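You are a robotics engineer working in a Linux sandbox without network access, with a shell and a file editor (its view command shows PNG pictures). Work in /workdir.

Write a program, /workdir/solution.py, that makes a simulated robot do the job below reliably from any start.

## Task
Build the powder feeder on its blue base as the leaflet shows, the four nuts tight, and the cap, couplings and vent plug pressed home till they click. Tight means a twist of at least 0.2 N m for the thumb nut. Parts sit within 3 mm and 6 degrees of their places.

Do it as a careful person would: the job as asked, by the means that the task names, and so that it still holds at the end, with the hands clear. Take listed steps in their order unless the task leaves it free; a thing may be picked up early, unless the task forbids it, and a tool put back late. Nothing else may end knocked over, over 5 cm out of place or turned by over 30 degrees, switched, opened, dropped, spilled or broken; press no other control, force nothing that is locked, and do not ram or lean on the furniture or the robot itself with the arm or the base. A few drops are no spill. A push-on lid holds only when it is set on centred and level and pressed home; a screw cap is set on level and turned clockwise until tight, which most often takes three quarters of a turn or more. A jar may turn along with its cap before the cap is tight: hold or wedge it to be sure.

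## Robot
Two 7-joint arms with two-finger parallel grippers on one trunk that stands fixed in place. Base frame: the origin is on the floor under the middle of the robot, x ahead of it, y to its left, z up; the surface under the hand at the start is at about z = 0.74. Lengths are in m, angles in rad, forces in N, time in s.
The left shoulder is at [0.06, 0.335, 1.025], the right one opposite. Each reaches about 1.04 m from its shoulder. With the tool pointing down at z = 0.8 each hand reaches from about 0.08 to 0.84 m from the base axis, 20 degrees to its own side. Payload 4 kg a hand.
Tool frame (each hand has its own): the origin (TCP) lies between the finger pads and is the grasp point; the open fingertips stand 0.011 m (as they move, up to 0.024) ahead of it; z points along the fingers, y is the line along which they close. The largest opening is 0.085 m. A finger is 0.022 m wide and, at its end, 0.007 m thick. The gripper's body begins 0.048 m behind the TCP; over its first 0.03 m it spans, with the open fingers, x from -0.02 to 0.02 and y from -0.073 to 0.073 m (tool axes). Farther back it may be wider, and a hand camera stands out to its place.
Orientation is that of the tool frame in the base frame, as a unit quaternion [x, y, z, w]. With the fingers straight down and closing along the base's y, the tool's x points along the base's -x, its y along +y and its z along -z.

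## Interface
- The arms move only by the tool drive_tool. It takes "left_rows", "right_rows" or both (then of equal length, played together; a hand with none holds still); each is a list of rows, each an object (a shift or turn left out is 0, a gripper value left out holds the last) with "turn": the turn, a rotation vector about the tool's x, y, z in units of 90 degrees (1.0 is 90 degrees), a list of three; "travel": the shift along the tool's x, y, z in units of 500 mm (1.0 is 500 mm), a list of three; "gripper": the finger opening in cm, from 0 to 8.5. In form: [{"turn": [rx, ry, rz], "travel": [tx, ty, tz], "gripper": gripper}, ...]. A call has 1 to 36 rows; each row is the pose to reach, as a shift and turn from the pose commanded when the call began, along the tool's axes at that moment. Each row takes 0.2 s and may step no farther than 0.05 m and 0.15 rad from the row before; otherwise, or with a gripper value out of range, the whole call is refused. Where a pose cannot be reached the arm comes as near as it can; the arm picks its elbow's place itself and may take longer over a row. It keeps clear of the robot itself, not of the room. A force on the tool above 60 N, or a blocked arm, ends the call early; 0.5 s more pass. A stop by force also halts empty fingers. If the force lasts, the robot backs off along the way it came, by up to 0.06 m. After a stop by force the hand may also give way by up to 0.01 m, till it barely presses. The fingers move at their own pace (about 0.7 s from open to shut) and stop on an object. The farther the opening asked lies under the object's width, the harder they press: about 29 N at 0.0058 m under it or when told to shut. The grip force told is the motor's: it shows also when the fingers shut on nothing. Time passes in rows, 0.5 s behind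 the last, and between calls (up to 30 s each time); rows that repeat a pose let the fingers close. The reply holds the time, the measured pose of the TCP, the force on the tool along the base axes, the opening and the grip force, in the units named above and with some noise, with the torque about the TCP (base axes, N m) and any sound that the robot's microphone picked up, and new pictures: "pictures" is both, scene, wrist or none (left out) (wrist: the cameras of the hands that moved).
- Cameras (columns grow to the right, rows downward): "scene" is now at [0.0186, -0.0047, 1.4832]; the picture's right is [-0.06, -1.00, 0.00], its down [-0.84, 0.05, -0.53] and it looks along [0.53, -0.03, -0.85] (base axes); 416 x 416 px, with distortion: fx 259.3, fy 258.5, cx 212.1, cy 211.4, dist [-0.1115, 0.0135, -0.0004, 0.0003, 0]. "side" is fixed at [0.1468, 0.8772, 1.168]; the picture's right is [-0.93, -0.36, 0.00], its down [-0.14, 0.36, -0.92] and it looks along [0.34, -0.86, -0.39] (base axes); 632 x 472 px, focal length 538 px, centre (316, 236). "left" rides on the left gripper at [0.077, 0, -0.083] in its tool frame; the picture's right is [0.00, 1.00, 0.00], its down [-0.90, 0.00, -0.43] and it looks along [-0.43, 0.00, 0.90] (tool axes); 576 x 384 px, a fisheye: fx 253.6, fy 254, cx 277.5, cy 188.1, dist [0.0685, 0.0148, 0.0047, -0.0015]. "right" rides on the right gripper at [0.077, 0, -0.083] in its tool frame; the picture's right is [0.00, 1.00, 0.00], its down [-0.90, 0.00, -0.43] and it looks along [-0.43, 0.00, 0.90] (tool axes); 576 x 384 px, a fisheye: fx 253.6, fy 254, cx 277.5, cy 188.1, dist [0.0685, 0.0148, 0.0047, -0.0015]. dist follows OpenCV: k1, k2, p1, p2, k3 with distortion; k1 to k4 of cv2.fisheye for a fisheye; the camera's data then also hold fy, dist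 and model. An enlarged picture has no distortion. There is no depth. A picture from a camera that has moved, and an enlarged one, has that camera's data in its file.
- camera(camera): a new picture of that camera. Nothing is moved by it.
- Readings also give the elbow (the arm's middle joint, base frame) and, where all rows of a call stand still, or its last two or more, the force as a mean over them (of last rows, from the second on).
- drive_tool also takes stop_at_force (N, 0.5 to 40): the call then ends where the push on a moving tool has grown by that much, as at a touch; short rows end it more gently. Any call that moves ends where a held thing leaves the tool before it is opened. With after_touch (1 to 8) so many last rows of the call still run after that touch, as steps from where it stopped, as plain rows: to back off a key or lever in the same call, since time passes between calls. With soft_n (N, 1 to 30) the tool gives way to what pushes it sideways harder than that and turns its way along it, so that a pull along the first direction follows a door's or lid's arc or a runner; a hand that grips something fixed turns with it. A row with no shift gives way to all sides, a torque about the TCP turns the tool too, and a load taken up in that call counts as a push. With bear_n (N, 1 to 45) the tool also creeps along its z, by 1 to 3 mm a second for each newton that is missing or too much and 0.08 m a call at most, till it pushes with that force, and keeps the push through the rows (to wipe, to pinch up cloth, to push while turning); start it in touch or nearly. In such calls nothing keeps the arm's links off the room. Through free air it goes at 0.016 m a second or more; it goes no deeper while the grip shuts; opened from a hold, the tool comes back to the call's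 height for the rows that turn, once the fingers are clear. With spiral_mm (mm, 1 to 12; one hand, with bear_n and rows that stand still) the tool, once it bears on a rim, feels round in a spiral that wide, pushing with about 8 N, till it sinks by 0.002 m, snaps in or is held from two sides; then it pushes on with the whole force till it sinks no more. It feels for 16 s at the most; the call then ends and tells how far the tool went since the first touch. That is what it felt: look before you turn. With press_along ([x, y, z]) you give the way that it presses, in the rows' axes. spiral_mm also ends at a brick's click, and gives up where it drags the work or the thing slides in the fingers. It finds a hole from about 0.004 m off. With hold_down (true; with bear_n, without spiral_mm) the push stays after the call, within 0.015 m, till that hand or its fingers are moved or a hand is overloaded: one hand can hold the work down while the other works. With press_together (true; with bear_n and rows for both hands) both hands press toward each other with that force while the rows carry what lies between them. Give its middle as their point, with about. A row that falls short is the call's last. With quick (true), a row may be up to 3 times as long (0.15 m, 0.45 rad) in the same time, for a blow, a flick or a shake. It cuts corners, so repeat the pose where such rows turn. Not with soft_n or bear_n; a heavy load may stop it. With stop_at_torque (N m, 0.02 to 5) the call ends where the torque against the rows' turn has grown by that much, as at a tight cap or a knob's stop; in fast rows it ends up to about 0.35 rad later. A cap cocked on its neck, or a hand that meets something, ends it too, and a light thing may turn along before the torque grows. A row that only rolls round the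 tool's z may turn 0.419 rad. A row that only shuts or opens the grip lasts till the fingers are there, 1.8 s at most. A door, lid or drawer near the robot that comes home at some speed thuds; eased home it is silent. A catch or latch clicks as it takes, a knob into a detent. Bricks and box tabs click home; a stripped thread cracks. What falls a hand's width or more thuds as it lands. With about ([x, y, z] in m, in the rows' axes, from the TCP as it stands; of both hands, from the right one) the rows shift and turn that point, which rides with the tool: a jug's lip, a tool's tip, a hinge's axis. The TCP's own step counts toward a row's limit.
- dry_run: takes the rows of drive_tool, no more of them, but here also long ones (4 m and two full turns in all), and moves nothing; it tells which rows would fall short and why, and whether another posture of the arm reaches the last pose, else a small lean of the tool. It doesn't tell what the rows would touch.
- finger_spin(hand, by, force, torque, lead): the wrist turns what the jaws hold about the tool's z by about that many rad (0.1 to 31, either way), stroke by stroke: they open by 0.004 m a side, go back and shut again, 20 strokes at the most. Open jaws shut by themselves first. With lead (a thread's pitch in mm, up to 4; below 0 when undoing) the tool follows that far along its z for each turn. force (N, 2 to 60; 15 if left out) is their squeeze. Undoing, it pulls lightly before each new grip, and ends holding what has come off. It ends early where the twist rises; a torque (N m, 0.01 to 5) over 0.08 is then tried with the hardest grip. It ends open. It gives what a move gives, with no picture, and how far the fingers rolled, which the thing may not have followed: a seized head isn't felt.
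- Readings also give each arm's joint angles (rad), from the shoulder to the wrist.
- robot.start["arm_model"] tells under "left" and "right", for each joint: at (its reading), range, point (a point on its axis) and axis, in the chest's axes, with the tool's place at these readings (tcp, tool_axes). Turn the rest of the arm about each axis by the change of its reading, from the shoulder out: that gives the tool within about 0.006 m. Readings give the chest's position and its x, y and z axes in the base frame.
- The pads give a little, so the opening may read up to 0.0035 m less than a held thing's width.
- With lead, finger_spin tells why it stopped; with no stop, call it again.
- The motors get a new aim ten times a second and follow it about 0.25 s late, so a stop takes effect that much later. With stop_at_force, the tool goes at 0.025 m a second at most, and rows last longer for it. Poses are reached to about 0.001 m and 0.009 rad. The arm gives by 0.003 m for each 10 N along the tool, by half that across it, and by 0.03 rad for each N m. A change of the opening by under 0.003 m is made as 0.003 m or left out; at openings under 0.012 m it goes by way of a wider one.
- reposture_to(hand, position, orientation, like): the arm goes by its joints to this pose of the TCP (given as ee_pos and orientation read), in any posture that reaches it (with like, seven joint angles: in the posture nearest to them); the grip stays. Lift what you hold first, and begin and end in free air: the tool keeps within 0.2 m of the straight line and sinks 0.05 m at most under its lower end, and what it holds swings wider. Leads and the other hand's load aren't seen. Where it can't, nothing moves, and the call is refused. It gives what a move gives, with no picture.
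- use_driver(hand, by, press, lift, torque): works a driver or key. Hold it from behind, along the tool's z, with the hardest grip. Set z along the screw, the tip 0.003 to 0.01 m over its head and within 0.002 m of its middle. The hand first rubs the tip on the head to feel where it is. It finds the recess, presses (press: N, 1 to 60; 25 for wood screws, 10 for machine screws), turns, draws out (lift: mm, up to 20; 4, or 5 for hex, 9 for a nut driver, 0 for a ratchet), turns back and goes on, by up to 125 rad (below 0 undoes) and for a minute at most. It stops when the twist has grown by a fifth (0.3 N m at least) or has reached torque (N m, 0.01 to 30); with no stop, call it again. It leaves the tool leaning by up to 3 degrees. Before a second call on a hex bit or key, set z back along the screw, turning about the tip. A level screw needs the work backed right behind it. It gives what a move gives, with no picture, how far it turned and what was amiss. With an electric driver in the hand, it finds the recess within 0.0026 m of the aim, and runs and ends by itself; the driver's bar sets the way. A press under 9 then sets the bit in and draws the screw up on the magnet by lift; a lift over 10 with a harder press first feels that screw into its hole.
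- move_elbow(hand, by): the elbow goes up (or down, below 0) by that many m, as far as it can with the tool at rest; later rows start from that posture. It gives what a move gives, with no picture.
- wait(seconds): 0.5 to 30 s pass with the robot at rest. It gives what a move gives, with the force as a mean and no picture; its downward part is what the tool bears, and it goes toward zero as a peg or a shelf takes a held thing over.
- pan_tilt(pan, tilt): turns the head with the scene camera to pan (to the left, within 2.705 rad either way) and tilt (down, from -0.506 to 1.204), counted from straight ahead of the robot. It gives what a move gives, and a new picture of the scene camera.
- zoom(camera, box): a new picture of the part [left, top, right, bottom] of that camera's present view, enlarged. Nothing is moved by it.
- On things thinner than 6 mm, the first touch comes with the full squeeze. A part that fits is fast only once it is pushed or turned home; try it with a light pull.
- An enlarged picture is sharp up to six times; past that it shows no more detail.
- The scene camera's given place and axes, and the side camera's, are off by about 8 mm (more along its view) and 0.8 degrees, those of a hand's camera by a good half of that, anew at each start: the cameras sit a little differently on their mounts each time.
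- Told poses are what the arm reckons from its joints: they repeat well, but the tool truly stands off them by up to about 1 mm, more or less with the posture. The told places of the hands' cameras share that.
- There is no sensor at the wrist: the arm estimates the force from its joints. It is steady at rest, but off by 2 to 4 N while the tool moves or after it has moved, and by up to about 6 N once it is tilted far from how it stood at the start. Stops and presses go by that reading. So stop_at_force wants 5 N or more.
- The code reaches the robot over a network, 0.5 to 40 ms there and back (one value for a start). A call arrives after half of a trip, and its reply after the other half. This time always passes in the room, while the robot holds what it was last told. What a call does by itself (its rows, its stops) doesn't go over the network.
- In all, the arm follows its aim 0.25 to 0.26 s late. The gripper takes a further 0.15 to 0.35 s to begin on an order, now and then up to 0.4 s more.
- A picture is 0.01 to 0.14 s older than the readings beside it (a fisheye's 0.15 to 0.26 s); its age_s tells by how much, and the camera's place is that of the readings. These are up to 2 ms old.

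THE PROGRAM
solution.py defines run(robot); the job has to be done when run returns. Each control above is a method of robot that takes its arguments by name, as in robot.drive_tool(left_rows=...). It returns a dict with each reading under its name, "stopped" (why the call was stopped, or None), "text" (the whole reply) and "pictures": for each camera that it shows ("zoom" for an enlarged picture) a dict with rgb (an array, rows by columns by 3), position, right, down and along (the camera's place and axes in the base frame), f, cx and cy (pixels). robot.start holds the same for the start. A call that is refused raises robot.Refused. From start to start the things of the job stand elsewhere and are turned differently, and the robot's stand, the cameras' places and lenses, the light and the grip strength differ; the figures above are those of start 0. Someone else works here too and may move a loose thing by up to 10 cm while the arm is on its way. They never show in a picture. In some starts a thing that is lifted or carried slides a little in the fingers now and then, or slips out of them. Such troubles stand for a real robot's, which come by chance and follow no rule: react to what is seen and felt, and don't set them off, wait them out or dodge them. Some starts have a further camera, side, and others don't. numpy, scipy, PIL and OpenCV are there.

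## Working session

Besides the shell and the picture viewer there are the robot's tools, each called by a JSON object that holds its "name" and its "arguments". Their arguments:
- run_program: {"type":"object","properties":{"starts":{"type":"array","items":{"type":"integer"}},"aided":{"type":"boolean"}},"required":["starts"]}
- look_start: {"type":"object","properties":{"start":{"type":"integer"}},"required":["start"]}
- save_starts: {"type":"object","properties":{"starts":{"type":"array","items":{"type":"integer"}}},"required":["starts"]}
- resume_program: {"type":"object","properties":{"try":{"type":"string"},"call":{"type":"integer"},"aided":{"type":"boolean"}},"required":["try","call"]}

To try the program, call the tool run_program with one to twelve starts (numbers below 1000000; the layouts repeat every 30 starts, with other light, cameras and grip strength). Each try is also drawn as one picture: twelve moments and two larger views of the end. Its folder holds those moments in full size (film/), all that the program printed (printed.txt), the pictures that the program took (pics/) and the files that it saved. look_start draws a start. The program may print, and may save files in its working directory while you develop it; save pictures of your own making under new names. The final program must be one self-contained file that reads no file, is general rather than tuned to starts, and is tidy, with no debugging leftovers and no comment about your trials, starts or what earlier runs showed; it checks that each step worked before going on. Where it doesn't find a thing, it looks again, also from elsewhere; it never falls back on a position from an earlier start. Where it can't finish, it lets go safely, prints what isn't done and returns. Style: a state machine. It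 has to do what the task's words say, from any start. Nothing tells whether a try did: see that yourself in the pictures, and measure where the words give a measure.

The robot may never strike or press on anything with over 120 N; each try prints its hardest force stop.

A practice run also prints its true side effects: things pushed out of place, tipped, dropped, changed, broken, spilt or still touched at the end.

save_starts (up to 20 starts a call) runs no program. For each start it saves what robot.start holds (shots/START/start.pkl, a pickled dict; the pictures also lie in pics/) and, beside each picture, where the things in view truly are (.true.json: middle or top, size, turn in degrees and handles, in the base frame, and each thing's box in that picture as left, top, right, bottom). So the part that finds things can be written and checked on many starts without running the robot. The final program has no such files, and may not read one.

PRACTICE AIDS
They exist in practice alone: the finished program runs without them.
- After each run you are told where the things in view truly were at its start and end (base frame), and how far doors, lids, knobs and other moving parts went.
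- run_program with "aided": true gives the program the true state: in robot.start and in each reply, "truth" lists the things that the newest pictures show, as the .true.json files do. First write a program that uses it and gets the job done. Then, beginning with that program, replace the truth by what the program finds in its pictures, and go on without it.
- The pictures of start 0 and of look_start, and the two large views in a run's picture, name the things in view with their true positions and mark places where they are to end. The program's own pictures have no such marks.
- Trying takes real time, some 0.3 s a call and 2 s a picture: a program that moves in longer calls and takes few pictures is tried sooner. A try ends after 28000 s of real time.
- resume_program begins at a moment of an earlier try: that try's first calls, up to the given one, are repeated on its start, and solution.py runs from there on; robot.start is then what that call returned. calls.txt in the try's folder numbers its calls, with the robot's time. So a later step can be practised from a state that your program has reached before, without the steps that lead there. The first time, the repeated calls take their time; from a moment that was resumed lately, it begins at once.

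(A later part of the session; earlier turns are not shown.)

```bash
cd /workdir && cat src/60_job.py
```

```text
# ---------------------------------------------------------------------------
# The job
# ---------------------------------------------------------------------------


@dataclass(frozen=True)
class Step:
    """A part, what takes it, its place there, how far it sinks in, and how it is finished.

    A step that only gets its part ready ends when one more hop would put the part in its place.
    """

    part: str
    receiver: str
    spot: tuple
    entry: float
    finish: Finish = Finish.SET
    only_ready: bool = False


def nut_step(corner, finish=Finish.SCREW):
    return Step("nut", "cover", (*CORNERS[corner], 10), 15, finish)


# The first nut is only run down, since alone it would lever the cover up; further rounds tighten all four.
# The vent plug is stood up while the feeder is still low, since that brings the forearm down near it.
STEPS = (
    Step("glide ring", "base", (0, 0, 35), 38),
    Step("disc", "base", (0, 0, 45), 28),
    Step("cap", "base", (0, 0, 64.4), 8.6, Finish.CLICK),
    Step("chamber ring", "base", (0, 0, 30), 22),
    Step("cover", "base", (0, 0, 82), 25),
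    nut_step(0, Finish.RUN_DOWN),
    *[nut_step(corner) for corner in (1, 2, 3, 0, 2, 3, 1, 0, 2, 3)],
    Step("black shoe", "cover", (36, -4, -31), 41),
    Step("white shoe", "cover", (-36, -4, -31), 41),
    Step("yellow coupling", "cover", (17, -44, 1), 9, Finish.CLICK),
    Step("green coupling", "cover", (-17, -44, 1), 9, Finish.CLICK),
    Step("vent plug", "cover", (0, 30, 128), 9, Finish.CLICK, only_ready=True),
    Step("funnel", "cover", (0, 30, 13), 19),
    Step("stirrer", "funnel", (0, 0, 6.4), 49.6),
    Step("sight tube", "funnel", (0, 0, 46), 33.4),
    Step("sieve", "sight tube", (0, 0, 46), 10),
    Step("lid", "sieve", (0, 0, 12), 8),
    Step("vent plug", "lid", (0, 0, 11), 9, Finish.CLICK),
)

SURVEY_SPOTS = ((408, -430), (408, -140), (790, -140), (790, -430), (408, 470), (408, 160), (790, 160), (790, 470))
MORE_SPOTS = tuple(itertools.product((330, 600, 830), (-570, -285, 10, 315, 620)))
SEEN, FEWEST_POINTS, PEEK = 0.36, 120, 42.0
SEAT_TOLERANCE, LEAN_TOLERANCE = 2.2, 4 * DEG
PITCH, THREAD_START, NUT_GAP, NUT_TORQUE = 1.25, 7.2, 0.9, 0.35
SETBACKS_PER_STEP, ROUNDS_PER_STEP = 12, 40


def feeder_before(kind, base):
    """The shapes that will stand on the base when the turn of a kind of part comes."""
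    poses, shapes = {"base": base.pose}, []
    for step in itertools.takewhile(lambda step: step.part != kind.name, STEPS):
        if not step.only_ready:
            poses[step.part] = poses[step.receiver] @ frame(step.spot)
            shapes.append((KINDS[step.part].model, poses[step.part]))
    return shapes


class State(enum.Enum):
    SURVEY = enum.auto()
    CHOOSE = enum.auto()
    LOOK_AHEAD = enum.auto()
    SEARCH = enum.auto()
    INSPECT = enum.auto()
    PICK = enum.auto()
    ALIGN = enum.auto()
    INSERT = enum.auto()
    PRESS = enum.auto()
    SCREW = enum.auto()
    RELEASE = enum.auto()
    VERIFY = enum.auto()
    RECOVER = enum.auto()
    PUT_AWAY = enum.auto()
    FINISH = enum.auto()
    DONE = enum.auto()


class Job:
    """The state machine. Each state is a method that returns the next state."""

    def __init__(self, robot):
        self.robot, self.world = robot, World()
        self.arms = [Arm(robot, side) for side in ("left", "right")]
        self.steps = list(STEPS)
        self.arm = self.hop = None
        self.views, self.shunned, self.unchecked = [], [], list(self.world.things)
        self.setbacks = self.rounds = self.searches = self.misses = 0
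        self.surveyed = self.home = self.regrip = self.fell_on_seat = False

    def run(self):
        state = State.SURVEY
        while state is not State.DONE:
            try:
                state = getattr(self, state.name.lower())()
            except (Setback, self.robot.Refused) as trouble:
                print(f"Setback in {state.name.lower()}: {trouble}")
                self.setbacks += 1
                state = State.RECOVER if self.setbacks < SETBACKS_PER_STEP + 3 else State.FINISH

    # States

    def survey(self):
        """Calibrates the hand cameras and finds everything on the table."""
        seen = []
        for arm in self.arms:
            arm.reposture(arm.parked)
        for spot in SURVEY_SPOTS:
            views = self.visit(spot)
            if views:
                seen.append((self.arm, views))
                if self.arm.mount_support < 0.85:
                    self.arm.calibrate()
        for arm in self.arms:
            own = [view for other, views in seen if other is arm for view in views]
            if not own:
                raise Setback(f"the {arm.side} hand saw nothing")
            arm.wood = wood_tint(own)
            for view in own:
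                view.wood = arm.wood
                view.set_mount(arm.mount)
        stations = [Station(views) for _, views in seen]
        self.world.extent, self.world.leaflet = table_extent(stations), find_leaflet(stations)
        self.world.find_missing(stations, PLAUSIBLE)
        self.surveyed, self.setbacks = True, 0
        return State.SEARCH if self.world.missing() else State.CHOOSE

    def choose(self):
        """Plans the next hop of the first step that is not done."""
        if not self.steps:
            return State.FINISH
        step, world = self.steps[0], self.world
        kind = KINDS[step.part]
        seat = Seat(world.named(step.receiver), frame(step.spot), step.entry, step.finish)
        loose = [thing for thing in world.things if thing.kind is kind and thing.loose]
        self.home, self.rounds = False, self.rounds + 1
        if self.rounds > ROUNDS_PER_STEP:
            raise Setback(f"the {kind.name} gets no nearer to its seat")
        if seat.receiver.lost:
            return State.SEARCH
        if self.holding():
            planner, hop = self.planner(self.hop.thing), Hop(math.inf)
            if self.hop.thing.kind is kind and not (self.regrip or step.only_ready):
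                hop = planner.way(self.hop.thing.pose, seat, 2, in_hand=self.hop)
            return self.adopt(hop if hop.arm else planner.aside(self.hop), State.ALIGN)
        if self.unchecked:
            return State.LOOK_AHEAD
        if fitted := world.fitted_at(kind, seat.pose):
            return self.adopt(self.planner(fitted).hop(seat.pose, seat), State.ALIGN)
        if not loose:
            return State.SEARCH
        hop = self.first_hop(loose, seat)
        if step.only_ready and hop.arm and hop.seat.finish is step.finish:
            return self.next_step()
        return self.adopt(hop, State.INSPECT)

    def look_ahead(self):
        """Moves those parts into the open that the growing feeder would hem in."""
        while self.unchecked and self.setbacks < 5:
            thing = self.unchecked[0]
            if thing.loose and np.linalg.norm(thing.middle - self.world.base.middle) < FEEDER_YARD:
                now = self.planner(thing).aside()
                if self.planner(thing, feeder_before(thing.kind, self.world.base)).aside().cost > now.cost + HOP_COST:
                    return self.adopt(now, State.INSPECT)
            self.unchecked.pop(0)
        self.unchecked, self.setbacks, self.rounds = [], 0, 0
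        return State.CHOOSE

    def search(self):
        """Looks for what is missing: first where it was last seen, then from ever farther places."""
        world = self.world
        hints = [thing.middle[:2] for thing in world.missing() if thing.pose is not None]
        others = sorted(MORE_SPOTS + SURVEY_SPOTS,
                        key=lambda spot: np.linalg.norm(spot - hints[0]) if hints else 0)
        least = PLAUSIBLE if self.searches else LIKELY
        self.searches += 1
        for spot in hints + others:
            if views := self.visit(spot):
                station = Station(views)
                world.review(station)
                world.find_missing([station], least, thorough=True)
            if not world.missing():
                self.searches = 0
                return State.CHOOSE
        if self.searches > 2:
            self.setbacks = SETBACKS_PER_STEP
        raise Setback("not found: " + ", ".join(thing.kind.name for thing in world.missing()))

    def inspect(self):
        """Takes a close look at the part that is to be picked."""
        hop, arm, thing = self.hop, self.arm, self.hop.thing
        opening = min(hop.hold.width + 14, WIDEST)
        self.go(arm, self.planner().viewpoint(arm, hop.take, thing.middle, opening, thing), opening)
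        self.views = self.look_at(thing, self.grip_point())
        station, known = Station(self.views[:1]), self.world.shapes(thing)
        yaws = np.arange(-24, 25, 3) * DEG if thing.kind.turns or not thing.upright else [0]
        find = station.judge(thing.kind, self.fit(thing, self.views, lattice(6, 0.75), yaws), known)
        if find.score < CERTAIN:
            higher = lattice((3, 3, 24), 1, (X, Y, thing.sight))
            higher = higher[higher[:, 2] > TABLE_Z - 2 - thing.heights[0]]
            other = best_find([station.follow(thing.kind, thing.middle, thing.heights[0], known),
                               station.settle(thing.kind, find.pose, known),
                               station.judge(thing.kind, self.fit(thing, self.views, higher, yaws), known)])
            find = other if other.score > find.score + 0.1 else find
        if find.score < PLAUSIBLE:
            self.shunned.append((arm, arm.pose))
            self.world.doubt(thing)
            raise Setback(f"the {thing.kind.name} is not where it was")
        self.world.found(thing, find.pose)
        thing.eye = station.eye
        return State.PICK if apart(find.pose, hop.hold.start) < 35 else State.CHOOSE

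    def pick(self):
        """Grips the part from above; the wall of a lying ring, from its open end."""
        hop, arm, thing = self.hop, self.arm, self.hop.thing
        model, width = thing.kind.model, hop.hold.width
        opening = self.planner(thing).opening_for(hop.take, width)
        lead_in = frame(25 * thing.pose[:3, 2] * (model is CHAMBER_RING and not thing.upright))
        depth = max(thing.heights[1] - apply(lead_in @ hop.take, gripper(width).corners)[:, 2].min(), 0)
        over = raised(lead_in, depth + HOVER)
        self.travel(arm, over @ hop.take, opening)
        if not self.confirm(thing, self.grip_point()):
            self.shunned.append((arm, hop.take))
            if self.setbacks % 3 == 2:
                self.world.doubt(thing)
            raise Setback(f"the {thing.kind.name} is not seen where it was")
        if arm.miss(over @ hop.take) > 4:
            arm.move(over @ hop.take)
        if self.sink(lead_in @ hop.take, (depth + 3, 0)) > 2.5 or place(lead_in).any() and not arm.creep(hop.take):
            self.shunned.append((arm, hop.take))
            raise Setback(f"the fingers met something at the {thing.kind.name}")
        arm.set_opening(0)
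        views = arm.look(thing.middle, model.radius + 6)
        held = inverse(views[0].tool) @ thing.pose
        held[1, 3] = hop.hold.held[1, 3]
        others = self.world.shapes(thing)
        pose = polish(model, views[0].tool @ held, views, (1, 1, 0, 0, 0, thing.yaw_play), others)
        if not max(width - 4.5, 1) < arm.opening < width + 2.5:
            self.shunned.append((arm, hop.take))
            arm.set_opening(opening)
            raise Setback(f"the fingers did not close on the {thing.kind.name}")
        thing.held, self.regrip = True, hop.hold.rough
        self.note_load(inverse(views[0].tool) @ pose)
        arm.move(raised(arm.pose, 35), step=12)
        self.check_load()
        return State.ALIGN

    def align(self):
        """Measures the part in the hand and, from two sides, the receiver; ends over the seat.

        Where the part hides the receiver, the hand draws back to look past it.
        """
        arm, seat = self.arm, self.hop.seat
        opening = None if arm.load else min(self.hop.hold.width + 10, WIDEST)
        if seat.receiver:
            self.go(arm, self.planner().viewpoint(arm, self.hover(), seat.mouth, opening or arm.opening,
                                                  seat.receiver), opening)
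            self.views = self.look_at(seat.receiver, seat.mouth)
            yaws = np.arange(-3, 3.1, 1) * DEG if seat.receiver.kind.turns else [0]
            pose = self.fit(seat.receiver, self.views, lattice(6, 0.75), yaws)
            if support(seat.receiver.kind.model, pose, self.views, self.world.shapes(seat.receiver)) < SEEN:
                self.shunned.append((arm, arm.pose))
                self.miss_receiver(seat.receiver)
                raise Setback(f"the {seat.receiver.kind.name} is not where it was")
            self.world.found(seat.receiver, pose)
        (self.travel if seat.receiver else self.go)(arm, self.hover(), opening)
        if arm.load and self.measure_load() > 5:
            return State.CHOOSE
        if seat.receiver and not self.confirm(seat.receiver, seat.mouth):
            self.travel(arm, frame(-PEEK * unit(arm.pose[:3, 0] * [1, 1, 0])) @ raised(self.hover(), 5))
            if not self.confirm(seat.receiver, seat.mouth):
                self.shunned.append((arm, self.hop.put))
                raise Setback(f"the {seat.receiver.kind.name} is not seen well")
            self.travel(arm, self.hover())
        if arm.load:
            return State.INSERT
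        return State.PRESS if seat.finish is Finish.CLICK else State.SCREW

    def insert(self):
        """Lowers the part into its seat, feeling for the hole if it does not go in."""
        arm, seat = self.arm, self.hop.seat
        enough = {Finish.PARK: 3.0, Finish.SET: 3.6, Finish.CLICK: seat.entry - 1.3}.get(seat.finish, THREAD_START + 2)
        end = {Finish.PARK: -1.5, Finish.SET: -1.0, Finish.CLICK: 0.0}.get(seat.finish, THREAD_START - 1)
        arm.clicked = False
        left = self.sink(self.hop.put, (seat.entry + 7, seat.entry + 4, seat.entry + 1.5, end))
        if left > enough:
            self.measure_load()
            left = self.sink(self.hop.put, (end,))
        if enough < left < seat.entry + 2 and seat.receiver:
            arm.press(12, spiral_mm=3)
            self.check_load()
            left = arm.pose[2, 3] - self.hop.put[2, 3]
        if left > (enough if seat.receiver else HOVER):
            self.shunned.append((arm, self.hop.put))
            self.regrip |= self.setbacks % 3 == 2
            raise Setback(f"the {self.hop.thing.kind.name} stays {left:.0f} mm above its seat")
        if seat.finish in (Finish.SCREW, Finish.RUN_DOWN):
            self.let_go(raised(seat.pose, THREAD_START))
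            self.hop.thing.thread_left = THREAD_START
            return State.SCREW
        return State.PRESS if seat.finish is Finish.CLICK else State.RELEASE

    def press(self):
        """Presses the part home: in the grip, or with the shut fingertips if that did not do."""
        arm, thing = self.arm, self.hop.thing
< truncated lines 314-331 >
...     arm, nut, run_down = self.arm, self.hop.thing, self.hop.seat.finish is Finish.RUN_DOWN
        tight = False
        for _ in range(9):
            height = self.measure_nut()
            if abs(height - nut.thread_left) > 2.3:
                nut.thread_left = height
            if nut.thread_left < (NUT_GAP + 0.2 if run_down and not tight else SEAT_TOLERANCE if tight else -math.inf):
                return State.RELEASE
            tip = Z * (3.5 + fingertip(2 * NUT.high[0]))
            self.sink(frame(place(nut.pose) + tip, straightened(arm.pose)[:3, :3]), (0,))
            if tight:
                rolled = -abs(arm.spin(-4, lead=-PITCH, force=30, torque=NUT_TORQUE + 0.2))
                arm.set_opening(40)
            else:
                wanted = (nut.thread_left - NUT_GAP) / PITCH * 2 * math.pi if run_down else 20
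                rolled = arm.spin(min(wanted, 20), lead=PITCH, force=15, torque=NUT_TORQUE)
            nut.thread_left = max(nut.thread_left - rolled / (2 * math.pi) * PITCH, 0.0)
            nut.fitted, tight = True, not tight and "torque asked" in (arm.stopped or "")
        raise Setback("a nut does not come tight")

    def release(self):
        arm, thing, finish = self.arm, self.hop.thing, self.hop.seat.finish
        if arm.load:
            self.let_go(self.hop.seat.pose)
        depth = thing.heights[1] - apply(arm.pose, gripper(arm.opening).corners)[:, 2].min()
        arm.move(raised(arm.pose, max(depth, 0) + HOVER + 4), step=12)
        if finish in (Finish.SCREW, Finish.RUN_DOWN):
            return self.next_step()
        return State.CHOOSE if finish is Finish.PARK else State.VERIFY

    def verify(self):
        """Checks that the part sits in its place, from a second place if need be."""
        arm, thing, seat = self.arm, self.hop.thing, self.hop.seat
        model, others = thing.kind.model, self.world.shapes(thing)
        views, grid = [], Z * np.arange(-1.8, seat.entry + 2, 0.6)[:, None]
        for second in (False, True):
            if second:
                self.travel(arm, self.planner().viewpoint(arm, arm.pose, thing.middle, arm.opening, thing))
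                grid = (grid[:, None] + lattice(4.5, 0.9)).reshape(-1, 3)
            views += arm.look(thing.middle, model.radius + 8)
            pose = refit(model, seat.pose, views, grid, (0.4, 0.4, 1, 0.02, 0.02, thing.yaw_play), others)
            seen, height = support(model, pose, views, others) > SEEN, pose[2, 3] - seat.pose[2, 3]
            seated = seen and abs(height) < SEAT_TOLERANCE and angle_between(pose[:3, 2], Z) < LEAN_TOLERANCE
            if seated:
                break
        thing.pose, thing.lost = seat.pose if seated else pose, not seen
        thing.fitted = seated or seen and seat.finish is Finish.CLICK and height < seat.entry - 1.3
        if not seated:
            raise Setback(f"the {thing.kind.name} does not sit in its place")
        if not self.home and seat.finish is Finish.CLICK:
            raise Setback(f"the {thing.kind.name} has not clicked")
        return self.next_step()

    def recover(self):
        """Lifts the hand clear, then tries again or gives up."""
        if self.arm:
            at_seat = self.hop and self.hop.arm is self.arm and self.near_seat()
            depth = self.hover()[2, 3] - self.arm.pose[2, 3] if at_seat else 0
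            self.arm.move(raised(self.arm.pose, max(depth, 30)), step=12)
            self.check_load()
        if self.fell_on_seat:
            self.fell_on_seat, self.home = False, self.arm.clicked
            return State.VERIFY
        if self.setbacks >= SETBACKS_PER_STEP:
            return State.PUT_AWAY if self.holding() else State.FINISH
        return State.CHOOSE if self.surveyed else State.SURVEY

    def put_away(self):
        """Sets down what the hand holds."""
        self.adopt(self.planner(self.hop.thing).aside(self.hop), None)
        self.go(self.arm, self.hover())
        self.sink(self.hop.put, (-1.5,))
        self.release()
        return State.FINISH

    def finish(self):
        for arm in self.arms:
            try:
                if arm.load:
                    self.arm = arm
                    self.sink(raised(arm.pose, TABLE_Z - arm.pose[2, 3]), (0,))
                    self.let_go(arm.pose @ arm.load[1])
                self.travel(arm, arm.parked)
            except (Setback, self.robot.Refused) as trouble:
                print(f"The {arm.side} hand stays where it is: {trouble}")
        undone = dict.fromkeys(step.part for step in self.steps)
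        print("Not done: " + ", ".join(undone) if undone else "The feeder is built.")
        return State.DONE

    # Planning

    def planner(self, thing=None, foreseen=()):
        return Planner(self.world, self.arms, self.shunned, thing, foreseen)

    def first_hop(self, things, seat):
        """The first hop toward a seat; it clears away whatever lies on the part or hems it in."""
        best = Hop(math.inf)
        for hops in (1, 2, 3):
            for thing in things if best.cost > (hops - 1) * (HOP_COST + 1.5) else ():
                extra = HOP_COST * bool(self.world.burden(thing))
                hop = self.planner(thing).way(thing.pose, seat, hops, best.cost - extra)
                best = cheapest([best, replace(hop, cost=hop.cost + extra)])
        if best.arm:
            burden = self.world.burden(best.thing)
            return self.planner(burden).aside() if burden else best
        gaps = {other: np.linalg.norm(other.middle - things[0].middle) - other.kind.model.radius
                for other in self.world.things if other.loose and other is not things[0]}
        neighbours = sorted((other for other in gaps if gaps[other] < 90), key=gaps.get)
        if not neighbours and not self.shunned:
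            self.world.doubt(things[0])
        return cheapest([self.planner(other).aside() for other in neighbours[:1]])

    def adopt(self, hop, state):
        if not hop.arm:
            self.shunned = []
            raise Setback("there is no grip for the part")
        self.hop, self.arm = hop, hop.arm
        if state is State.INSPECT:
            hop.thing.pose = hop.hold.start
        return state

    def next_step(self):
        self.steps.pop(0)
        self.setbacks, self.rounds, self.misses, self.shunned = 0, 0, 0, []
        return State.CHOOSE

    def miss_receiver(self, receiver):
        """At first the whole feeder is looked for. If that does not help, the receiver has come off it."""
        self.misses += 1
        if self.misses < 3 or not receiver.fitted or receiver is self.world.feeder:
            return self.world.lose(receiver)
        self.steps = list(itertools.dropwhile(lambda step: step.part != receiver.kind.name, STEPS))
        for thing in (self.world.named(step.part) for step in self.steps):
            thing.lost, thing.fitted = thing.lost or thing.fitted, False
        self.misses = 0

    def holding(self):
        return any(arm.load for arm in self.arms)

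    def hover(self):
        return raised(self.hop.put, self.hop.seat.entry + HOVER)

    def near_seat(self):
        return np.linalg.norm((place(self.hop.arm.pose) - place(self.hop.put))[:2]) < 15

    def grip_point(self):
        return apply(self.hop.take, Z * (fingertip(self.hop.hold.width) - BITE))

    # Moving

    def go(self, arm, goal, opening=None):
        """Takes one hand to a pose with its arm in the usual posture, and the other hand out of the way."""
        for other in self.arms:
            if other is not arm and other.miss(other.parked) > 20:
                self.travel(other, other.parked)
        self.travel(arm, goal, opening)
        if arm.twisted:
            self.untwist(arm, goal)
            self.travel(arm, goal)

    def travel(self, arm, goal, opening=None):
        goal = arm.within_reach(goal)
        for attempt in range(3):
            if attempt == 2 or attempt and arm.twisted:
                self.untwist(arm, goal)
            self.follow_route(arm, goal, opening)
            if arm.miss(goal) < 4:
                return
        self.shunned.append((arm, goal))
        raise Setback(f"the {arm.side} arm does not reach its goal")

    def follow_route(self, arm, goal, opening=None):
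        arm.drive(self.planner().route(arm, goal, max(opening or 0, arm.opening)), opening)
        self.check_load()
        if arm.stopped:
            raise Setback(f"the {arm.side} arm was stopped: {arm.stopped}")

    def untwist(self, arm, goal):
        """Rises clear of everything and swings to the usual posture over a goal."""
        start, end = self.planner().aloft(arm, (arm.pose, goal))
        self.follow_route(arm, start)
        if arm.pose[2, 3] > start[2, 3] - 15:
            arm.reposture(end)
            self.check_load()

    def sink(self, goal, heights):
        """Lowers the hand gently through heights above a pose; gives how far above it the hand ends."""
        for height in heights:
            if not self.arm.creep(raised(goal, height)):
                break
        self.check_load()
        return self.arm.pose[2, 3] - goal[2, 3]

    def note_load(self, held):
        """Records the pose of the part in the hand."""
        self.hop = replace(self.hop, hold=replace(self.hop.hold, held=held))
        self.hop.arm.load = self.hop.thing.kind.model, held

    def check_load(self):
        """Notices a part that has slipped out, and opens the fingers before they shut on something else."""
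        hop = self.hop
        if not self.holding() or hop.arm.opening > max(hop.hold.width - 5, 1):
            return
        arm, thing, over_seat = hop.arm, hop.thing, self.near_seat()
        thing.pose = arm.pose @ arm.load[1]
        thing.pose = hop.seat.pose if over_seat else raised(thing.pose, TABLE_Z - thing.heights[0])
        self.fell_on_seat = over_seat and hop.seat.finish in (Finish.SET, Finish.CLICK)
        thing.held, thing.lost, arm.load = False, not self.fell_on_seat, None
        arm.set_opening(hop.hold.width + 3)
        raise Setback(f"the {thing.kind.name} slipped out of the fingers")

    def let_go(self, pose):
        arm, thing = self.arm, self.hop.thing
        arm.set_opening(self.planner(thing).opening_for(arm.pose, self.hop.hold.width))
        thing.pose, thing.held, arm.load, self.regrip = pose, False, None, False

    # Measuring

    def visit(self, spot):
        """Four views that cover the table around a spot."""
        lookout = self.planner().lookout(spot)
        if lookout is None:
            return []
        self.arm, pose = lookout
        self.go(self.arm, pose, None if self.arm.load else WIDEST)
        return [view for dx, dy in itertools.product((-107, 107), (-100, 100))
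                for view in self.arm.look((spot[0] + dx, spot[1] + dy, TABLE_Z), 140)]

    def look_at(self, thing, point):
        """A view of a whole thing and, of a large one, a closer view around a point."""
        radius = thing.kind.model.radius
        return self.arm.look(thing.middle, radius + 10) + (self.arm.look(point, 34) if radius > 45 else [])

    def fit(self, thing, views, grid, yaws=(0,)):
        lean = 0.0 if thing.pose[2, 2] > 0.99999 else 0.04
        return refit(thing.kind.model, thing.pose, views, grid, (2, 2, 2, lean, lean, thing.yaw_play),
                     self.world.shapes(thing), [Z * yaw for yaw in yaws])

    def confirm(self, thing, point):
        """Takes a thing's pose from the earlier views and new ones; False if they do not agree."""
        model, others = thing.kind.model, self.world.shapes(thing)
        sight, views = unit(point - self.views[0].eye), self.look_at(thing, point)
        if sum(len(Outline(view, model, thing.pose, others)) for view in views) < FEWEST_POINTS:
            return False
        axes = views[-1].pose[:3, :3]
        for reach in (4, 30):
            pose = self.fit(thing, self.views + views, lattice(reach, 0.6, [sight]))
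            fit = support(model, pose, views, others)
            if fit < LIKELY:
                nudged = refit(model, pose, views, lattice(1.6, 0.4, axes.T[:2]), (1, 1, 0, 0, 0, 0), others, axes=axes)
                if (nudged_fit := support(model, nudged, views, others)) > fit + 0.1:
                    pose, fit = nudged, nudged_fit
            if fit > SEEN:
                self.world.found(thing, pose)
                return True
        return False

    def measure_load(self):
        """Finds the part's pose in the hand; gives how far it has slid."""
        arm, kind, hold = self.arm, self.hop.thing.kind, self.hop.hold
        model, others = kind.model, self.world.shapes()
        views = arm.look(apply(arm.pose @ hold.held, model.middle), model.radius + 10, past_load=False)
        tool, spin = views[0].tool, 0.02 * bool(kind.turns)
        axes, pivot = tool[:3, :3], apply(tool, Z * (fingertip(hold.width) - BITE))
        pose = polish(model, tool @ hold.held, views, (0.3, 0.3, 0.1, 0.002, 0.02, spin), others, axes=axes)
        grid = lattice((8, 9), 0.8, (unit(np.cross(axes[:, 1], Z)), Z)) - 7 * Z
        angles = np.arange(-20, 20.1, min(100 / model.radius, 4))[:, None] * DEG

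        def evidence(guess):
            return support(model, guess, views, others) * len(Outline(views[0], model, guess, others)) ** 0.5

        for axis in (axes[:, 1], pose[:3, 2])[:1 + bool(kind.turns)]:
            slid = refit(model, pose, views, grid, (1, 0.3, 1, 0.002, 0.05, spin), others, angles * axis, axes, pivot)
            pose = slid if evidence(slid) > 1.2 * evidence(pose) else pose
        least = SEEN + (-0.06 if kind.paint == "clear" else 0.04)
        if self.hop.seat.finish is not Finish.PARK and support(model, pose, views, others) < least:
            self.regrip = True
            raise Setback(f"the {kind.name} does not sit well in the hand")
        self.note_load(inverse(tool) @ pose)
        return apart(hold.held, self.hop.hold.held)

    def measure_nut(self):
        """How high the nut stands over the cover."""
        nut, cover, seat = self.hop.thing, self.world.cover, self.hop.seat
        views, others = self.look_at(cover, place(seat.pose) + 10 * Z), self.world.shapes(cover)
        pose = refit(COVER, cover.pose, views, lattice(6, 0.75), (1, 1, 0, 0, 0, 0.03), others,
                     np.arange(-4, 4.1, 1)[:, None] * DEG * Z)
        if support(COVER, pose, views, others) < SEEN:
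            raise Setback("the cover is not seen well")
        self.world.found(cover, pose)
        views, others = views[-1:], self.world.shapes(nut)
        pose = refit(NUT, seat.pose, views, Z * np.arange(-4, 17, 0.5)[:, None], (0.3, 0.3, 1, 0, 0, 0), others)
        if support(NUT, pose, views, others) < SEEN - 0.06:
            if not nut.fitted:
                self.world.lose(nut)
            raise Setback("the nut is not seen on its stud")
        height = pose[2, 3] - seat.pose[2, 3]
        nut.pose = raised(seat.pose, height)
        return height


def run(robot):
    Job(robot).run()
```

```bash
cd /workdir && cat src/25_parts.py dev/t_tilted.py dev/t_plan.py
```

```text
# ---------------------------------------------------------------------------
# How the parts rest and how they are held
# ---------------------------------------------------------------------------


@dataclass(frozen=True)
class Grip:
    """A line along which the fingers may close on a part.

    It runs through the point (0, offset, height) along the part's y axis, turned by spin; a round part turns with it.
    The fingertips stay above floor. A rough grip is only good for shifting the part on the table.
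    """

    width: float
    height: float
    floor: float
    offset: float = 0.0
    spin: float = 0.0
    rough: bool = False


def all_round(width, height, floor, offset=0.0):
    return tuple(Grip(width, height, floor, offset, spin * DEG) for spin in range(0, 360, 15))


@dataclass(frozen=True, eq=False)
class Kind:
    """A kind of thing. It fits its place in so many turns about its axis; 0 stands for any.

    leans are the angles from upright at which it can also rest; sockets are its places in the rack.
    """

    name: str
    model: Model
    paint: str
    turns: int = 0
    grips: tuple = ()
    leans: tuple = ()
    sockets: tuple = ()

    @property
    def tippy(self):
        """Whether it needs a socket to stand safely."""
        return bool(self.sockets)

    @property
    def flat(self):
        """Whether it is low and small enough to hide under another part."""
        return self.model.high[2] < 21 and self.model.radius < 35

    def rests(self):
        """Its poses on a level surface through the origin, the upright one first."""
        found = []
        for lean in (0, *self.leans):
            for spin in [grip.spin for grip in self.grips] if lean % 180 and self.turns else (0,):
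                pose = turn_y(lean * DEG) @ turn_z(-spin)
                found.append(frame(-apply(pose, self.model.middle) * [1, 1, 0]
                                   - Z * apply(pose, self.model.corners)[:, 2].min()) @ pose)
        return found


def rack_socket(x, y, depth):
    return shift(x, y, RACK_TOP - depth)


STEM_SOCKETS = tuple(rack_socket(-32, y, 9) for y in (-68, -14, 40))
COVER_GRIPS = tuple(Grip(40, 22, 12, 30, spin * DEG, rough=spin != 0) for spin in range(0, 180, 15))
SHOE_GRIPS = (Grip(28, 48.5, 43), Grip(22, 48.5, 43, spin=90 * DEG))

KINDS = {kind.name: kind for kind in [
    Kind("rack", RACK, "slate", 1),
    Kind("base", BASE, "blue", 1),
    Kind("cover", COVER, "metal", 1, COVER_GRIPS),
    Kind("disc", DISC, "metal", 4, all_round(27, 13, 7.5)),
    Kind("chamber ring", CHAMBER_RING, "clear", 0, all_round(5.4, 40, 28, offset=55.1), (90,)),
    Kind("lid", LID, "blue", 0, all_round(56, 14.5, 9.5), (90, 180)),
    Kind("sieve", SIEVE, "orange", 0, all_round(52, 15.5, 11.5), (90, 180)),
    Kind("funnel", FUNNEL, "metal", 0, all_round(58, 49, 40), (67, 180), (rack_socket(22, 78, 19),)),
    Kind("glide ring", GLIDE_RING, "white", 0, all_round(44, 5.5, 1.5), (90,)),
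    Kind("sight tube", SIGHT_TUBE, "clear", 0, all_round(50, 43, 30), (90,)),
    Kind("white shoe", shoe("white"), "white", 2, SHOE_GRIPS, (85, 180)),
    Kind("black shoe", shoe("black"), "black", 2, SHOE_GRIPS, (85, 180)),
    Kind("stirrer", STIRRER, "brass", 0, all_round(12, 66, 58), (99,), (rack_socket(22, 14, 16),)),
    Kind("green coupling", coupling("green"), "green", 0, all_round(16, 19, 11.5), (90, 180), STEM_SOCKETS),
    Kind("yellow coupling", coupling("yellow"), "yellow", 0, all_round(16, 19, 11.5), (90, 180), STEM_SOCKETS),
    Kind("nut", NUT, "brass", 0, all_round(27.6, 8.5, 3), (90, 180)),
    Kind("cap", CAP, "red", 0, all_round(18, 7.5, 2), (90, 180)),
    Kind("vent plug", VENT_PLUG, "black", 0, all_round(18, 15.5, 11), (90, 180), STEM_SOCKETS)]}
"""offline: finds the tilted parts in logged views, then plans their way with the ideal robot"""
exec(open('/workdir/dev/t_plan.py').read().split('VERB=sys.argv')[0])
exec(open('/workdir/dev/t_tumble.py').read().split('if __name__')[0].split('\n',1)[1])
VERB=True
for i in map(int,sys.argv[1:]):
    s,n,name,p=CASES[i]; w=world_at(s,name); t0=time.time(); f=f'/tmp/tilt{i}.pkl'; th=w.named(name)
    if os.path.exists(f): th.pose=pickle.load(open(f,'rb')); th.lost=False
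    else:
      for st in stations(s,n,60):
        w.find_missing([st],LIKELY,True)
        if not w.missing(): pickle.dump(th.pose,open(f,'wb')); break
    print('==',s,name,th.lost,th.middle,'lean %.0f'%(angle_between(th.pose[:3,2],Z)/DEG),'%.0fs'%(time.time()-t0),flush=True)
    if th.lost: continue
    JOB=J(Fake()); JOB.world=w; JOB.unchecked=[]; JOB.steps=[next(x for x in STEPS if x.part==name)]; t0=time.time()
    def survey():
        for a in JOB.arms: a.reposture(a.parked)
        JOB.surveyed=True; return State.CHOOSE
    JOB.survey=survey; JOB.run(); print('   cpu %.0f'%(time.time()-t0),flush=True)
"""offline: ideal robot, no vision; checks that plans, viewpoints and routes exist"""
exec(open('/workdir/dev/devlib.py').read())
cv2.setNumThreads(1)
class Fake:
    class Refused(Exception): pass
    def __init__(s): s.start=pickle.load(open('/workdir/shots/0/start.pkl','rb'))
T=[0]
def drive(self,path,opening=None,**o):
    prev=self.pose
    for p in path:
        c=inverse(prev)@p
        assert np.linalg.norm(place(c))<47 and np.linalg.norm(rotvec(c))<.135,(place(c),rotvec(c))
        u=self.usual_joints(p); u[6]=self.joints[6]+wrap(u[6]-self.joints[6]); self.joints=u; prev=p
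        if abs(u[6])>3.0: print('   ROLL',u[6])
    self.pose=path[-1]; T[0]+=.2*len(path)+.5
    if opening is not None: self.opening=opening
    return True
def repost(s,p): s.pose=p; s.joints=s.usual_joints(p); T[0]+=4; return True
Arm.reposture=repost; Arm.twisted=property(lambda s: RNG.random()<.3); RNG=np.random.default_rng(0)
Arm.drive=drive; Arm.swivel=lambda s:.2
def set_opening(s,o): s.opening=o if o else JOB.hop.hold.width-1; T[0]+=1.5
Arm.set_opening=set_opening
def press(s,*a,**k): s.clicked=True
Arm.press=press
def desc(a,p):
    return 'd%.0f t%.0f s%.2f'%(np.linalg.norm(a.to_wrist(p)),np.sign(p[2,0])*angle_between(p[:3,2],-Z)/DEG,a.strain(p))
class J(Job):
    def survey(s):
        P,s.world.extent,s.world.leaflet=pickle.load(open(f'/workdir/dev/worlds/{S}.pkl','rb'))
        for i,t in enumerate(s.world.things):
            if P[i] is not None: t.pose,t.lost=P[i],False
        for a in s.arms: a.reposture(a.parked)
        for t in s.world.missing():
            t.pose=level(s.planner(t).free_spots[-1]); t.lost=False
        s.surveyed=True; return State.CHOOSE
    def adopt(s,hop,state):
        r=Job.adopt(s,hop,state); h=s.hop; pl=s.planner(h.thing); w=h.hold.width
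        rooms=pl.room_at_work(h.take,w+4),pl.room_at_work(h.put,w+4)
        line=f'  {h.thing.kind.name:15s} {h.arm.side[0]} {h.seat.finish.name:8s}{"rack" if h.seat.receiver is s.world.rack else "":4s} c{h.cost:.1f} hc{h.hold.cost:.1f} w{w:.0f} | {desc(h.arm,h.take)} room {rooms[0]:.0f} | {desc(h.arm,h.put)} room {rooms[1]:.0f}'
        s.n+=1
        if VERB or h.cost>(6.5 if h.seat.finish is Finish.PARK else 4) : print(line)
        return r
    n=0
    def inspect(s):
        h=s.hop; o=min(h.hold.width+14,WIDEST); s.go(s.arm,s.planner().viewpoint(s.arm,h.take,h.thing.middle,o,h.thing),o); return State.PICK
    def pick(s):
        h=s.hop; d=h.thing.heights[1]-apply(h.take,gripper(h.hold.width).corners)[:,2].min()
        s.go(s.arm,raised(h.take,d+HOVER),s.planner(h.thing).opening_for(h.take,h.hold.width)); s.sink(h.take,(0,)); s.arm.set_opening(0)
        h.thing.held=True; s.note_load(h.hold.held); s.arm.move(raised(s.arm.pose,35)); return State.ALIGN
    def align(s):
        a,seat=s.arm,s.hop.seat; o=None if a.load else s.hop.hold.width+10
        if seat.receiver: s.go(a,s.planner().viewpoint(a,s.hover(),seat.mouth,o or a.opening,seat.receiver),o)
        s.go(a,s.hover(),o); return State.INSERT if a.load else State.SCREW
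    def screw(s): s.hop.thing.fitted=True; s.hop.thing.pose=s.hop.seat.pose; return State.RELEASE
    def verify(s):
        s.hop.thing.fitted=True; s.steps.pop(0); s.setbacks=0; s.shunned=[]; return State.CHOOSE
VERB=sys.argv[1]=='v'
for S in map(int,sys.argv[2:]):
    t0=time.time(); T[0]=0; print('==',S); JOB=J(Fake()); JOB.run(); print('   hops',JOB.n,'cpu %.0f'%(time.time()-t0),'sim %.0f'%T[0],flush=True)
```

```bash
cd /workdir && cat dev/t_tumble.py; diff /tmp/src_023/50_planner.py src/50_planner.py; diff /tmp/src_023/25_parts.py src/25_parts.py; cat dev/hooks.py
```

```text
exec(open('/workdir/dev/devlib.py').read())
cv2.setNumThreads(1)
# start, call, kind, truth middle
CASES=[(61,246,'chamber ring',(524,125,802)),(65,959,'chamber ring',(529,151,792)),(71,698,'chamber ring',(429,4,790)),(64,244,'cover',(517,264,772)),(67,309,'cover',(331,35,804)),
 (70,449,'cover',(527,205,772)),(65,227,'disc',(526,276,766)),(68,2515,'lid',(732,-277,756)),(71,114,'glide ring',None),(62,953,'sight tube',(423,458,765)),(63,2503,'sight tube',(559,-226,765)),
 (69,1122,'stirrer',None),(68,1743,'green coupling',None)]
def world_at(s,name):
    P,ext,leaf=pickle.load(open(f'/workdir/runs/023_start{s}/world.pkl','rb')); w=World(); w.extent,w.leaflet=ext,leaf
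    for i,t in enumerate(w.things):
        if P[i] is not None: t.pose,t.lost,t.eye=P[i],False,place(P[i])+400*Z
    for st in itertools.takewhile(lambda st: st.part!=name or st.only_ready,STEPS):
        if st.only_ready: continue
        seat=w.named(st.receiver).pose@frame(st.spot)@shift(z=7*(st.part=='nut'))
        if not w.fitted_at(KINDS[st.part],seat):
            t=next(t for t in w.things if t.kind.name==st.part and not t.fitted); t.pose,t.fitted=seat,True
    w.named(name).lost=True
    return w
def stations(s,n,dt=60):
    t=log_time(23,s,n); return [st for st in stations_of([v for _,_,v in run_views(23,s,t,t+dt)]) if len(st.views)==4]
if __name__=='__main__':
  ims=[]
  for i in map(int,sys.argv[1:]):
    s,n,name,p=CASES[i]; w=world_at(s,name); kind=KINDS[name]; st=stations(s,n,30)[0]
    S=Search([st],w.shapes(),w.table); t0=time.time()
    _settle=st.settle; L=[]
    def settle(*a):
        t1=time.time(); f=_settle(*a); L.append((f,time.time()-t1)); return f
    st.settle=settle
    F=st.tumble(kind,S.known,w.extent); print(s,name,'%.1fs (settle %.1f)'%(time.time()-t0,sum(t for _,t in L)),np.array([f.score for f,_ in L]))
    for f in F: print('   -> %.2f'%f.score,f.middle,'lean %.0f'%(angle_between(f.pose[:3,2],Z)/DEG),'truth',p,'sup %.2f paint %.2f shown %.2f'%(support(kind.model,f.pose,V:=st.views_of(f.middle,kind.model.radius),S.known),paint_match(kind.model,f.pose,V,S.known),st.share_shown(kind.model,f.pose,S.known)),flush=True)
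    F=F or [f for f,_ in L]
    if F:
        f=best_find(F); v=min(st.views,key=lambda v:np.abs(v.project(f.middle)-288).max())
        ims.append(label(draw(v,[(kind.model,f.pose)],S.known),f'{s} {name} {f.score:.2f}'))
  tile(ims,4,path=f'/tmp/m{sys.argv[1]}.png',scale=0.8)
66a67
>     rough: bool = False
95,96c96,97
<         spun = pose @ turn_z(grip.spin)
<         yield grip, pose if kind.turns else spun, spun @ shift(0, grip.offset, grip.height), 0.0
---
>         spin, point = turn_z(grip.spin), shift(0, grip.offset, grip.height)
>         yield (grip, pose, pose @ point @ spin, 0.0) if kind.turns else (grip, pose @ spin, pose @ spin @ point, 0.0)
110a112
>     steepest = 0.15 if len(kind.grips) > 2 else 0.4
113c115
<         if max(abs(closing[2]), abs(closing @ up_there)) > 0.15:
---
>         if abs(closing[2]) > steepest or abs(closing @ up_there) > 0.15:
115c117
<         if grip.rough and (seat.receiver or up_there[2] < 0.95):
---
>         if grip.rough and (seat.receiver or max(up_there[2], seat.rest[2, 2]) < 0.95):
118c120,121
<         floors = [(up, place(start) @ up + grip.floor - drop if start[:3, 2] @ up > 0.9
---
>         tips = list(itertools.product((-PAD_WIDTH / 2, PAD_WIDTH / 2), (-grip.width / 2, grip.width / 2), [tip]))
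>         floors = [(up, place(start) @ up + grip.floor - drop if start[:3, 2] @ up > 0.9 and grip.floor
119a123
>         slanted = frame(place(line)) @ swing(closing * [1, 1, 0], closing)
121c125
<             tool = pointing_down(place(line), math.atan2(closing[1], closing[0]) + side, tilt) @ shift(z=BITE - tip)
---
>             tool = slanted @ pointing_down(0, math.atan2(closing[1], closing[0]) + side, tilt) @ shift(z=BITE - tip)
123,124c127
<                 lowest = (apply(tool, [(-PAD_WIDTH / 2, 0, tip), (PAD_WIDTH / 2, 0, tip)]) @ up).min()
<                 tool = frame(up * max(floor - lowest, 0)) @ tool
---
>                 tool = frame(up * max(floor - (apply(tool, tips) @ up).min(), 0)) @ tool
129,130c132,133
<                 cost = weak + 0.5 * tilt ** 2 + 0.5 * tilt ** 4 + 2 * grip.rough
<                 yield Hold(grip.width, start, inverse(tool) @ start, cost)
---
>                 cost = weak + 0.5 * tilt ** 2 + 0.5 * tilt ** 4 + 20 * closing[2] ** 2 + 2 * grip.rough
>                 yield Hold(grip.width, start, inverse(tool) @ start, cost, grip.rough)
196,198c199,202
<             self.costs[key] = math.inf if room < 0.8 else (
<                 (max(12 - room, 0) / 6) ** 2 + 2 * self.share_hidden(arm, raised(tool, 25), point, but)
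<                 + self.dislike(arm, tool))
---
>             self.costs[key] = math.inf
>             if room > 0.8:
>                 blind = self.share_hidden(arm, raised(tool, 25), point, but)
>                 self.costs[key] = (max(12 - room, 0) / 6) ** 2 + 2 * blind + 5 * blind ** 4 + self.dislike(arm, tool)
200a205,210
>     def fouls(self, hold):
>         """Whether the hand would touch the thing with more than its fingers' ends."""
>         points = apply(hold.held, self.thing.kind.model.skin[0])
>         points = points[points[:, 2] < fingertip(hold.width) - PAD_LENGTH]
>         return hand_model(round(hold.width + 4)).distance(points).min(initial=0) < 0
> 
228c238
<             if cost < best.cost:
---
>             if cost < best.cost and (in_hand or not self.fouls(options[h])):
12c12
<     It runs through the point (0, offset, height) along the part's y axis, turned by spin.
---
>     It runs through the point (0, offset, height) along the part's y axis, turned by spin; a round part turns with it.
70c70
< COVER_GRIPS = tuple(Grip(40, 22, 12, 30, spin * DEG, rough=spin != 0) for spin in range(-45, 46, 15))
---
> COVER_GRIPS = tuple(Grip(40, 22, 12, 30, spin * DEG, rough=spin != 0) for spin in range(0, 180, 15))
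78c78
<     Kind("chamber ring", CHAMBER_RING, "clear", 0, all_round(5.4, 40, 28, offset=55.1)),
---
>     Kind("chamber ring", CHAMBER_RING, "clear", 0, all_round(5.4, 40, 28, offset=55.1), (90,)),
86c86
<     Kind("stirrer", STIRRER, "brass", 0, all_round(12, 66, 58), (74, 99), (rack_socket(22, 14, 16),)),
---
>     Kind("stirrer", STIRRER, "brass", 0, all_round(12, 66, 58), (99,), (rack_socket(22, 14, 16),)),
# ---- development hooks
cv2.setNumThreads(1)
def desc(a, p):
    return 'd%.0f t%.0f s%.2f' % (np.linalg.norm(a.to_wrist(p)), np.sign(p[2, 0])*angle_between(p[:3, 2], -Z)/DEG, a.strain(p))
def mname(m):
    return next((k.name for k in KINDS.values() if k.model is m), 'pads')
_support = support
def support(model, pose, views, others=()):
    s = _support(model, pose, views, others); f = sys._getframe(1); who = f.f_code.co_name
    if who == 'evidence': return s
    if who == 'judge' and f.f_back.f_code.co_name == 'inspect': who = 'inspect'
    if who in ('inspect', 'align', 'verify', 'confirm', 'measure_load', 'measure_nut', 'pick', 'check_feeder') and views:
        log(f' {who} {mname(model)} sup {s:.2f}', show(pose), f'eye {np.linalg.norm(views[0].eye-place(pose)):.0f} pts', sum(len(Outline(v, model, pose, others)) for v in views))
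        ims = [draw(v, [(model, pose)], others) for v in views[-2:]]
        Spy.k += 1; cv2.imwrite(f'd_{Spy.k:04d}_{Spy.n}_{who}_{mname(model).replace(" ", "")}.jpg', np.hstack(ims)[..., ::-1], [1, 80])
    return s
Spy.k = 0
_assign = World.assign
def assign(self, search, finds, least):
    _assign(self, search, finds, least)
    for t in self.things:
        for f in finds:
            if f.pose is t.pose: log(f' found {t.kind.name} {f.score:.2f}', t.middle, 'lean %.0f yaw %.0f' % (angle_between(t.pose[:3, 2], Z)/DEG, heading(t.pose)/DEG))
World.assign = assign
class DevJob(Job):
    def run(self):
        for st in State:
            if st is not State.DONE: setattr(self, st.name.lower(), self.wrap(st.name, getattr(self, st.name.lower())))
        Job.run(self)
    def wrap(self, name, f):
        def call():
            log(name, self.steps[0].part if self.steps else '', f'cpu {time.process_time():.0f}', 'swivel', *['%.0f' % (a.swivel()/DEG) for a in self.arms])
            try: return f()
            except (Setback, self.robot.Refused) as e:
                log('!!! SETBACK', name, self.steps[0].part if self.steps else '', e); raise
        return call
    def survey(self):
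        r = Job.survey(self)
        for a in self.arms: log(' mount', a.side, '%.2f' % a.mount_support, place(a.mount)-place(TOLD_MOUNT), rotvec(a.mount@inverse(TOLD_MOUNT))/DEG)
        log(' table', *self.world.extent, 'leaflet', None if self.world.leaflet is None else place(self.world.leaflet), 'missing', [t.kind.name for t in self.world.missing()])
        pickle.dump(({i: t.pose for i, t in enumerate(self.world.things)}, self.world.extent, self.world.leaflet), open('world.pkl', 'wb'))
        pickle.dump({a.side: (a.mount, a.wood, a.camera_offset) for a in self.arms}, open('mounts.pkl', 'wb'))
        return r
    def adopt(s, hop, state):
        r = Job.adopt(s, hop, state); h = s.hop; pl = s.planner(h.thing); w = h.hold.width
        rooms = pl.room_at_work(h.take, w+4), pl.room_at_work(h.put, w+4)
        log(f'>> {h.thing.kind.name} {h.arm.side[0]} {h.seat.finish.name} {"rack" if h.seat.receiver is s.world.rack else ""} c{h.cost:.1f} hc{h.hold.cost:.1f} w{w:.0f} | {desc(h.arm,h.take)} room {rooms[0]:.0f} | {desc(h.arm,h.put)} room {rooms[1]:.0f}')
        return r
    def note_load(s, held):
        old = s.hop.hold.held; Job.note_load(s, held)
        log(' load', place(held)-place(old), rotvec(held@inverse(old))/DEG)
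    def sink(s, goal, heights):
        left = Job.sink(s, goal, heights); e = inverse(goal)@s.arm.pose
        log(f' sink left {left:.1f} xy', (place(s.arm.pose)-place(goal))[:2], 'rot', rotvec(e)/DEG)
        return left
def which_start(robot):
    return int(os.getcwd().split('start')[-1])
def prepare(job, start): pass
def run(robot):
    import resource, traceback
    start = which_start(robot); log('start', start, os.getcwd())
    job = DevJob(Spy(robot)); prepare(job, start)
    try: job.run()
    except Exception:
        log(traceback.format_exc()); raise
    finally: log('END cpu %.0f rss %d' % (time.process_time(), resource.getrusage(0).ru_maxrss/1024))
```

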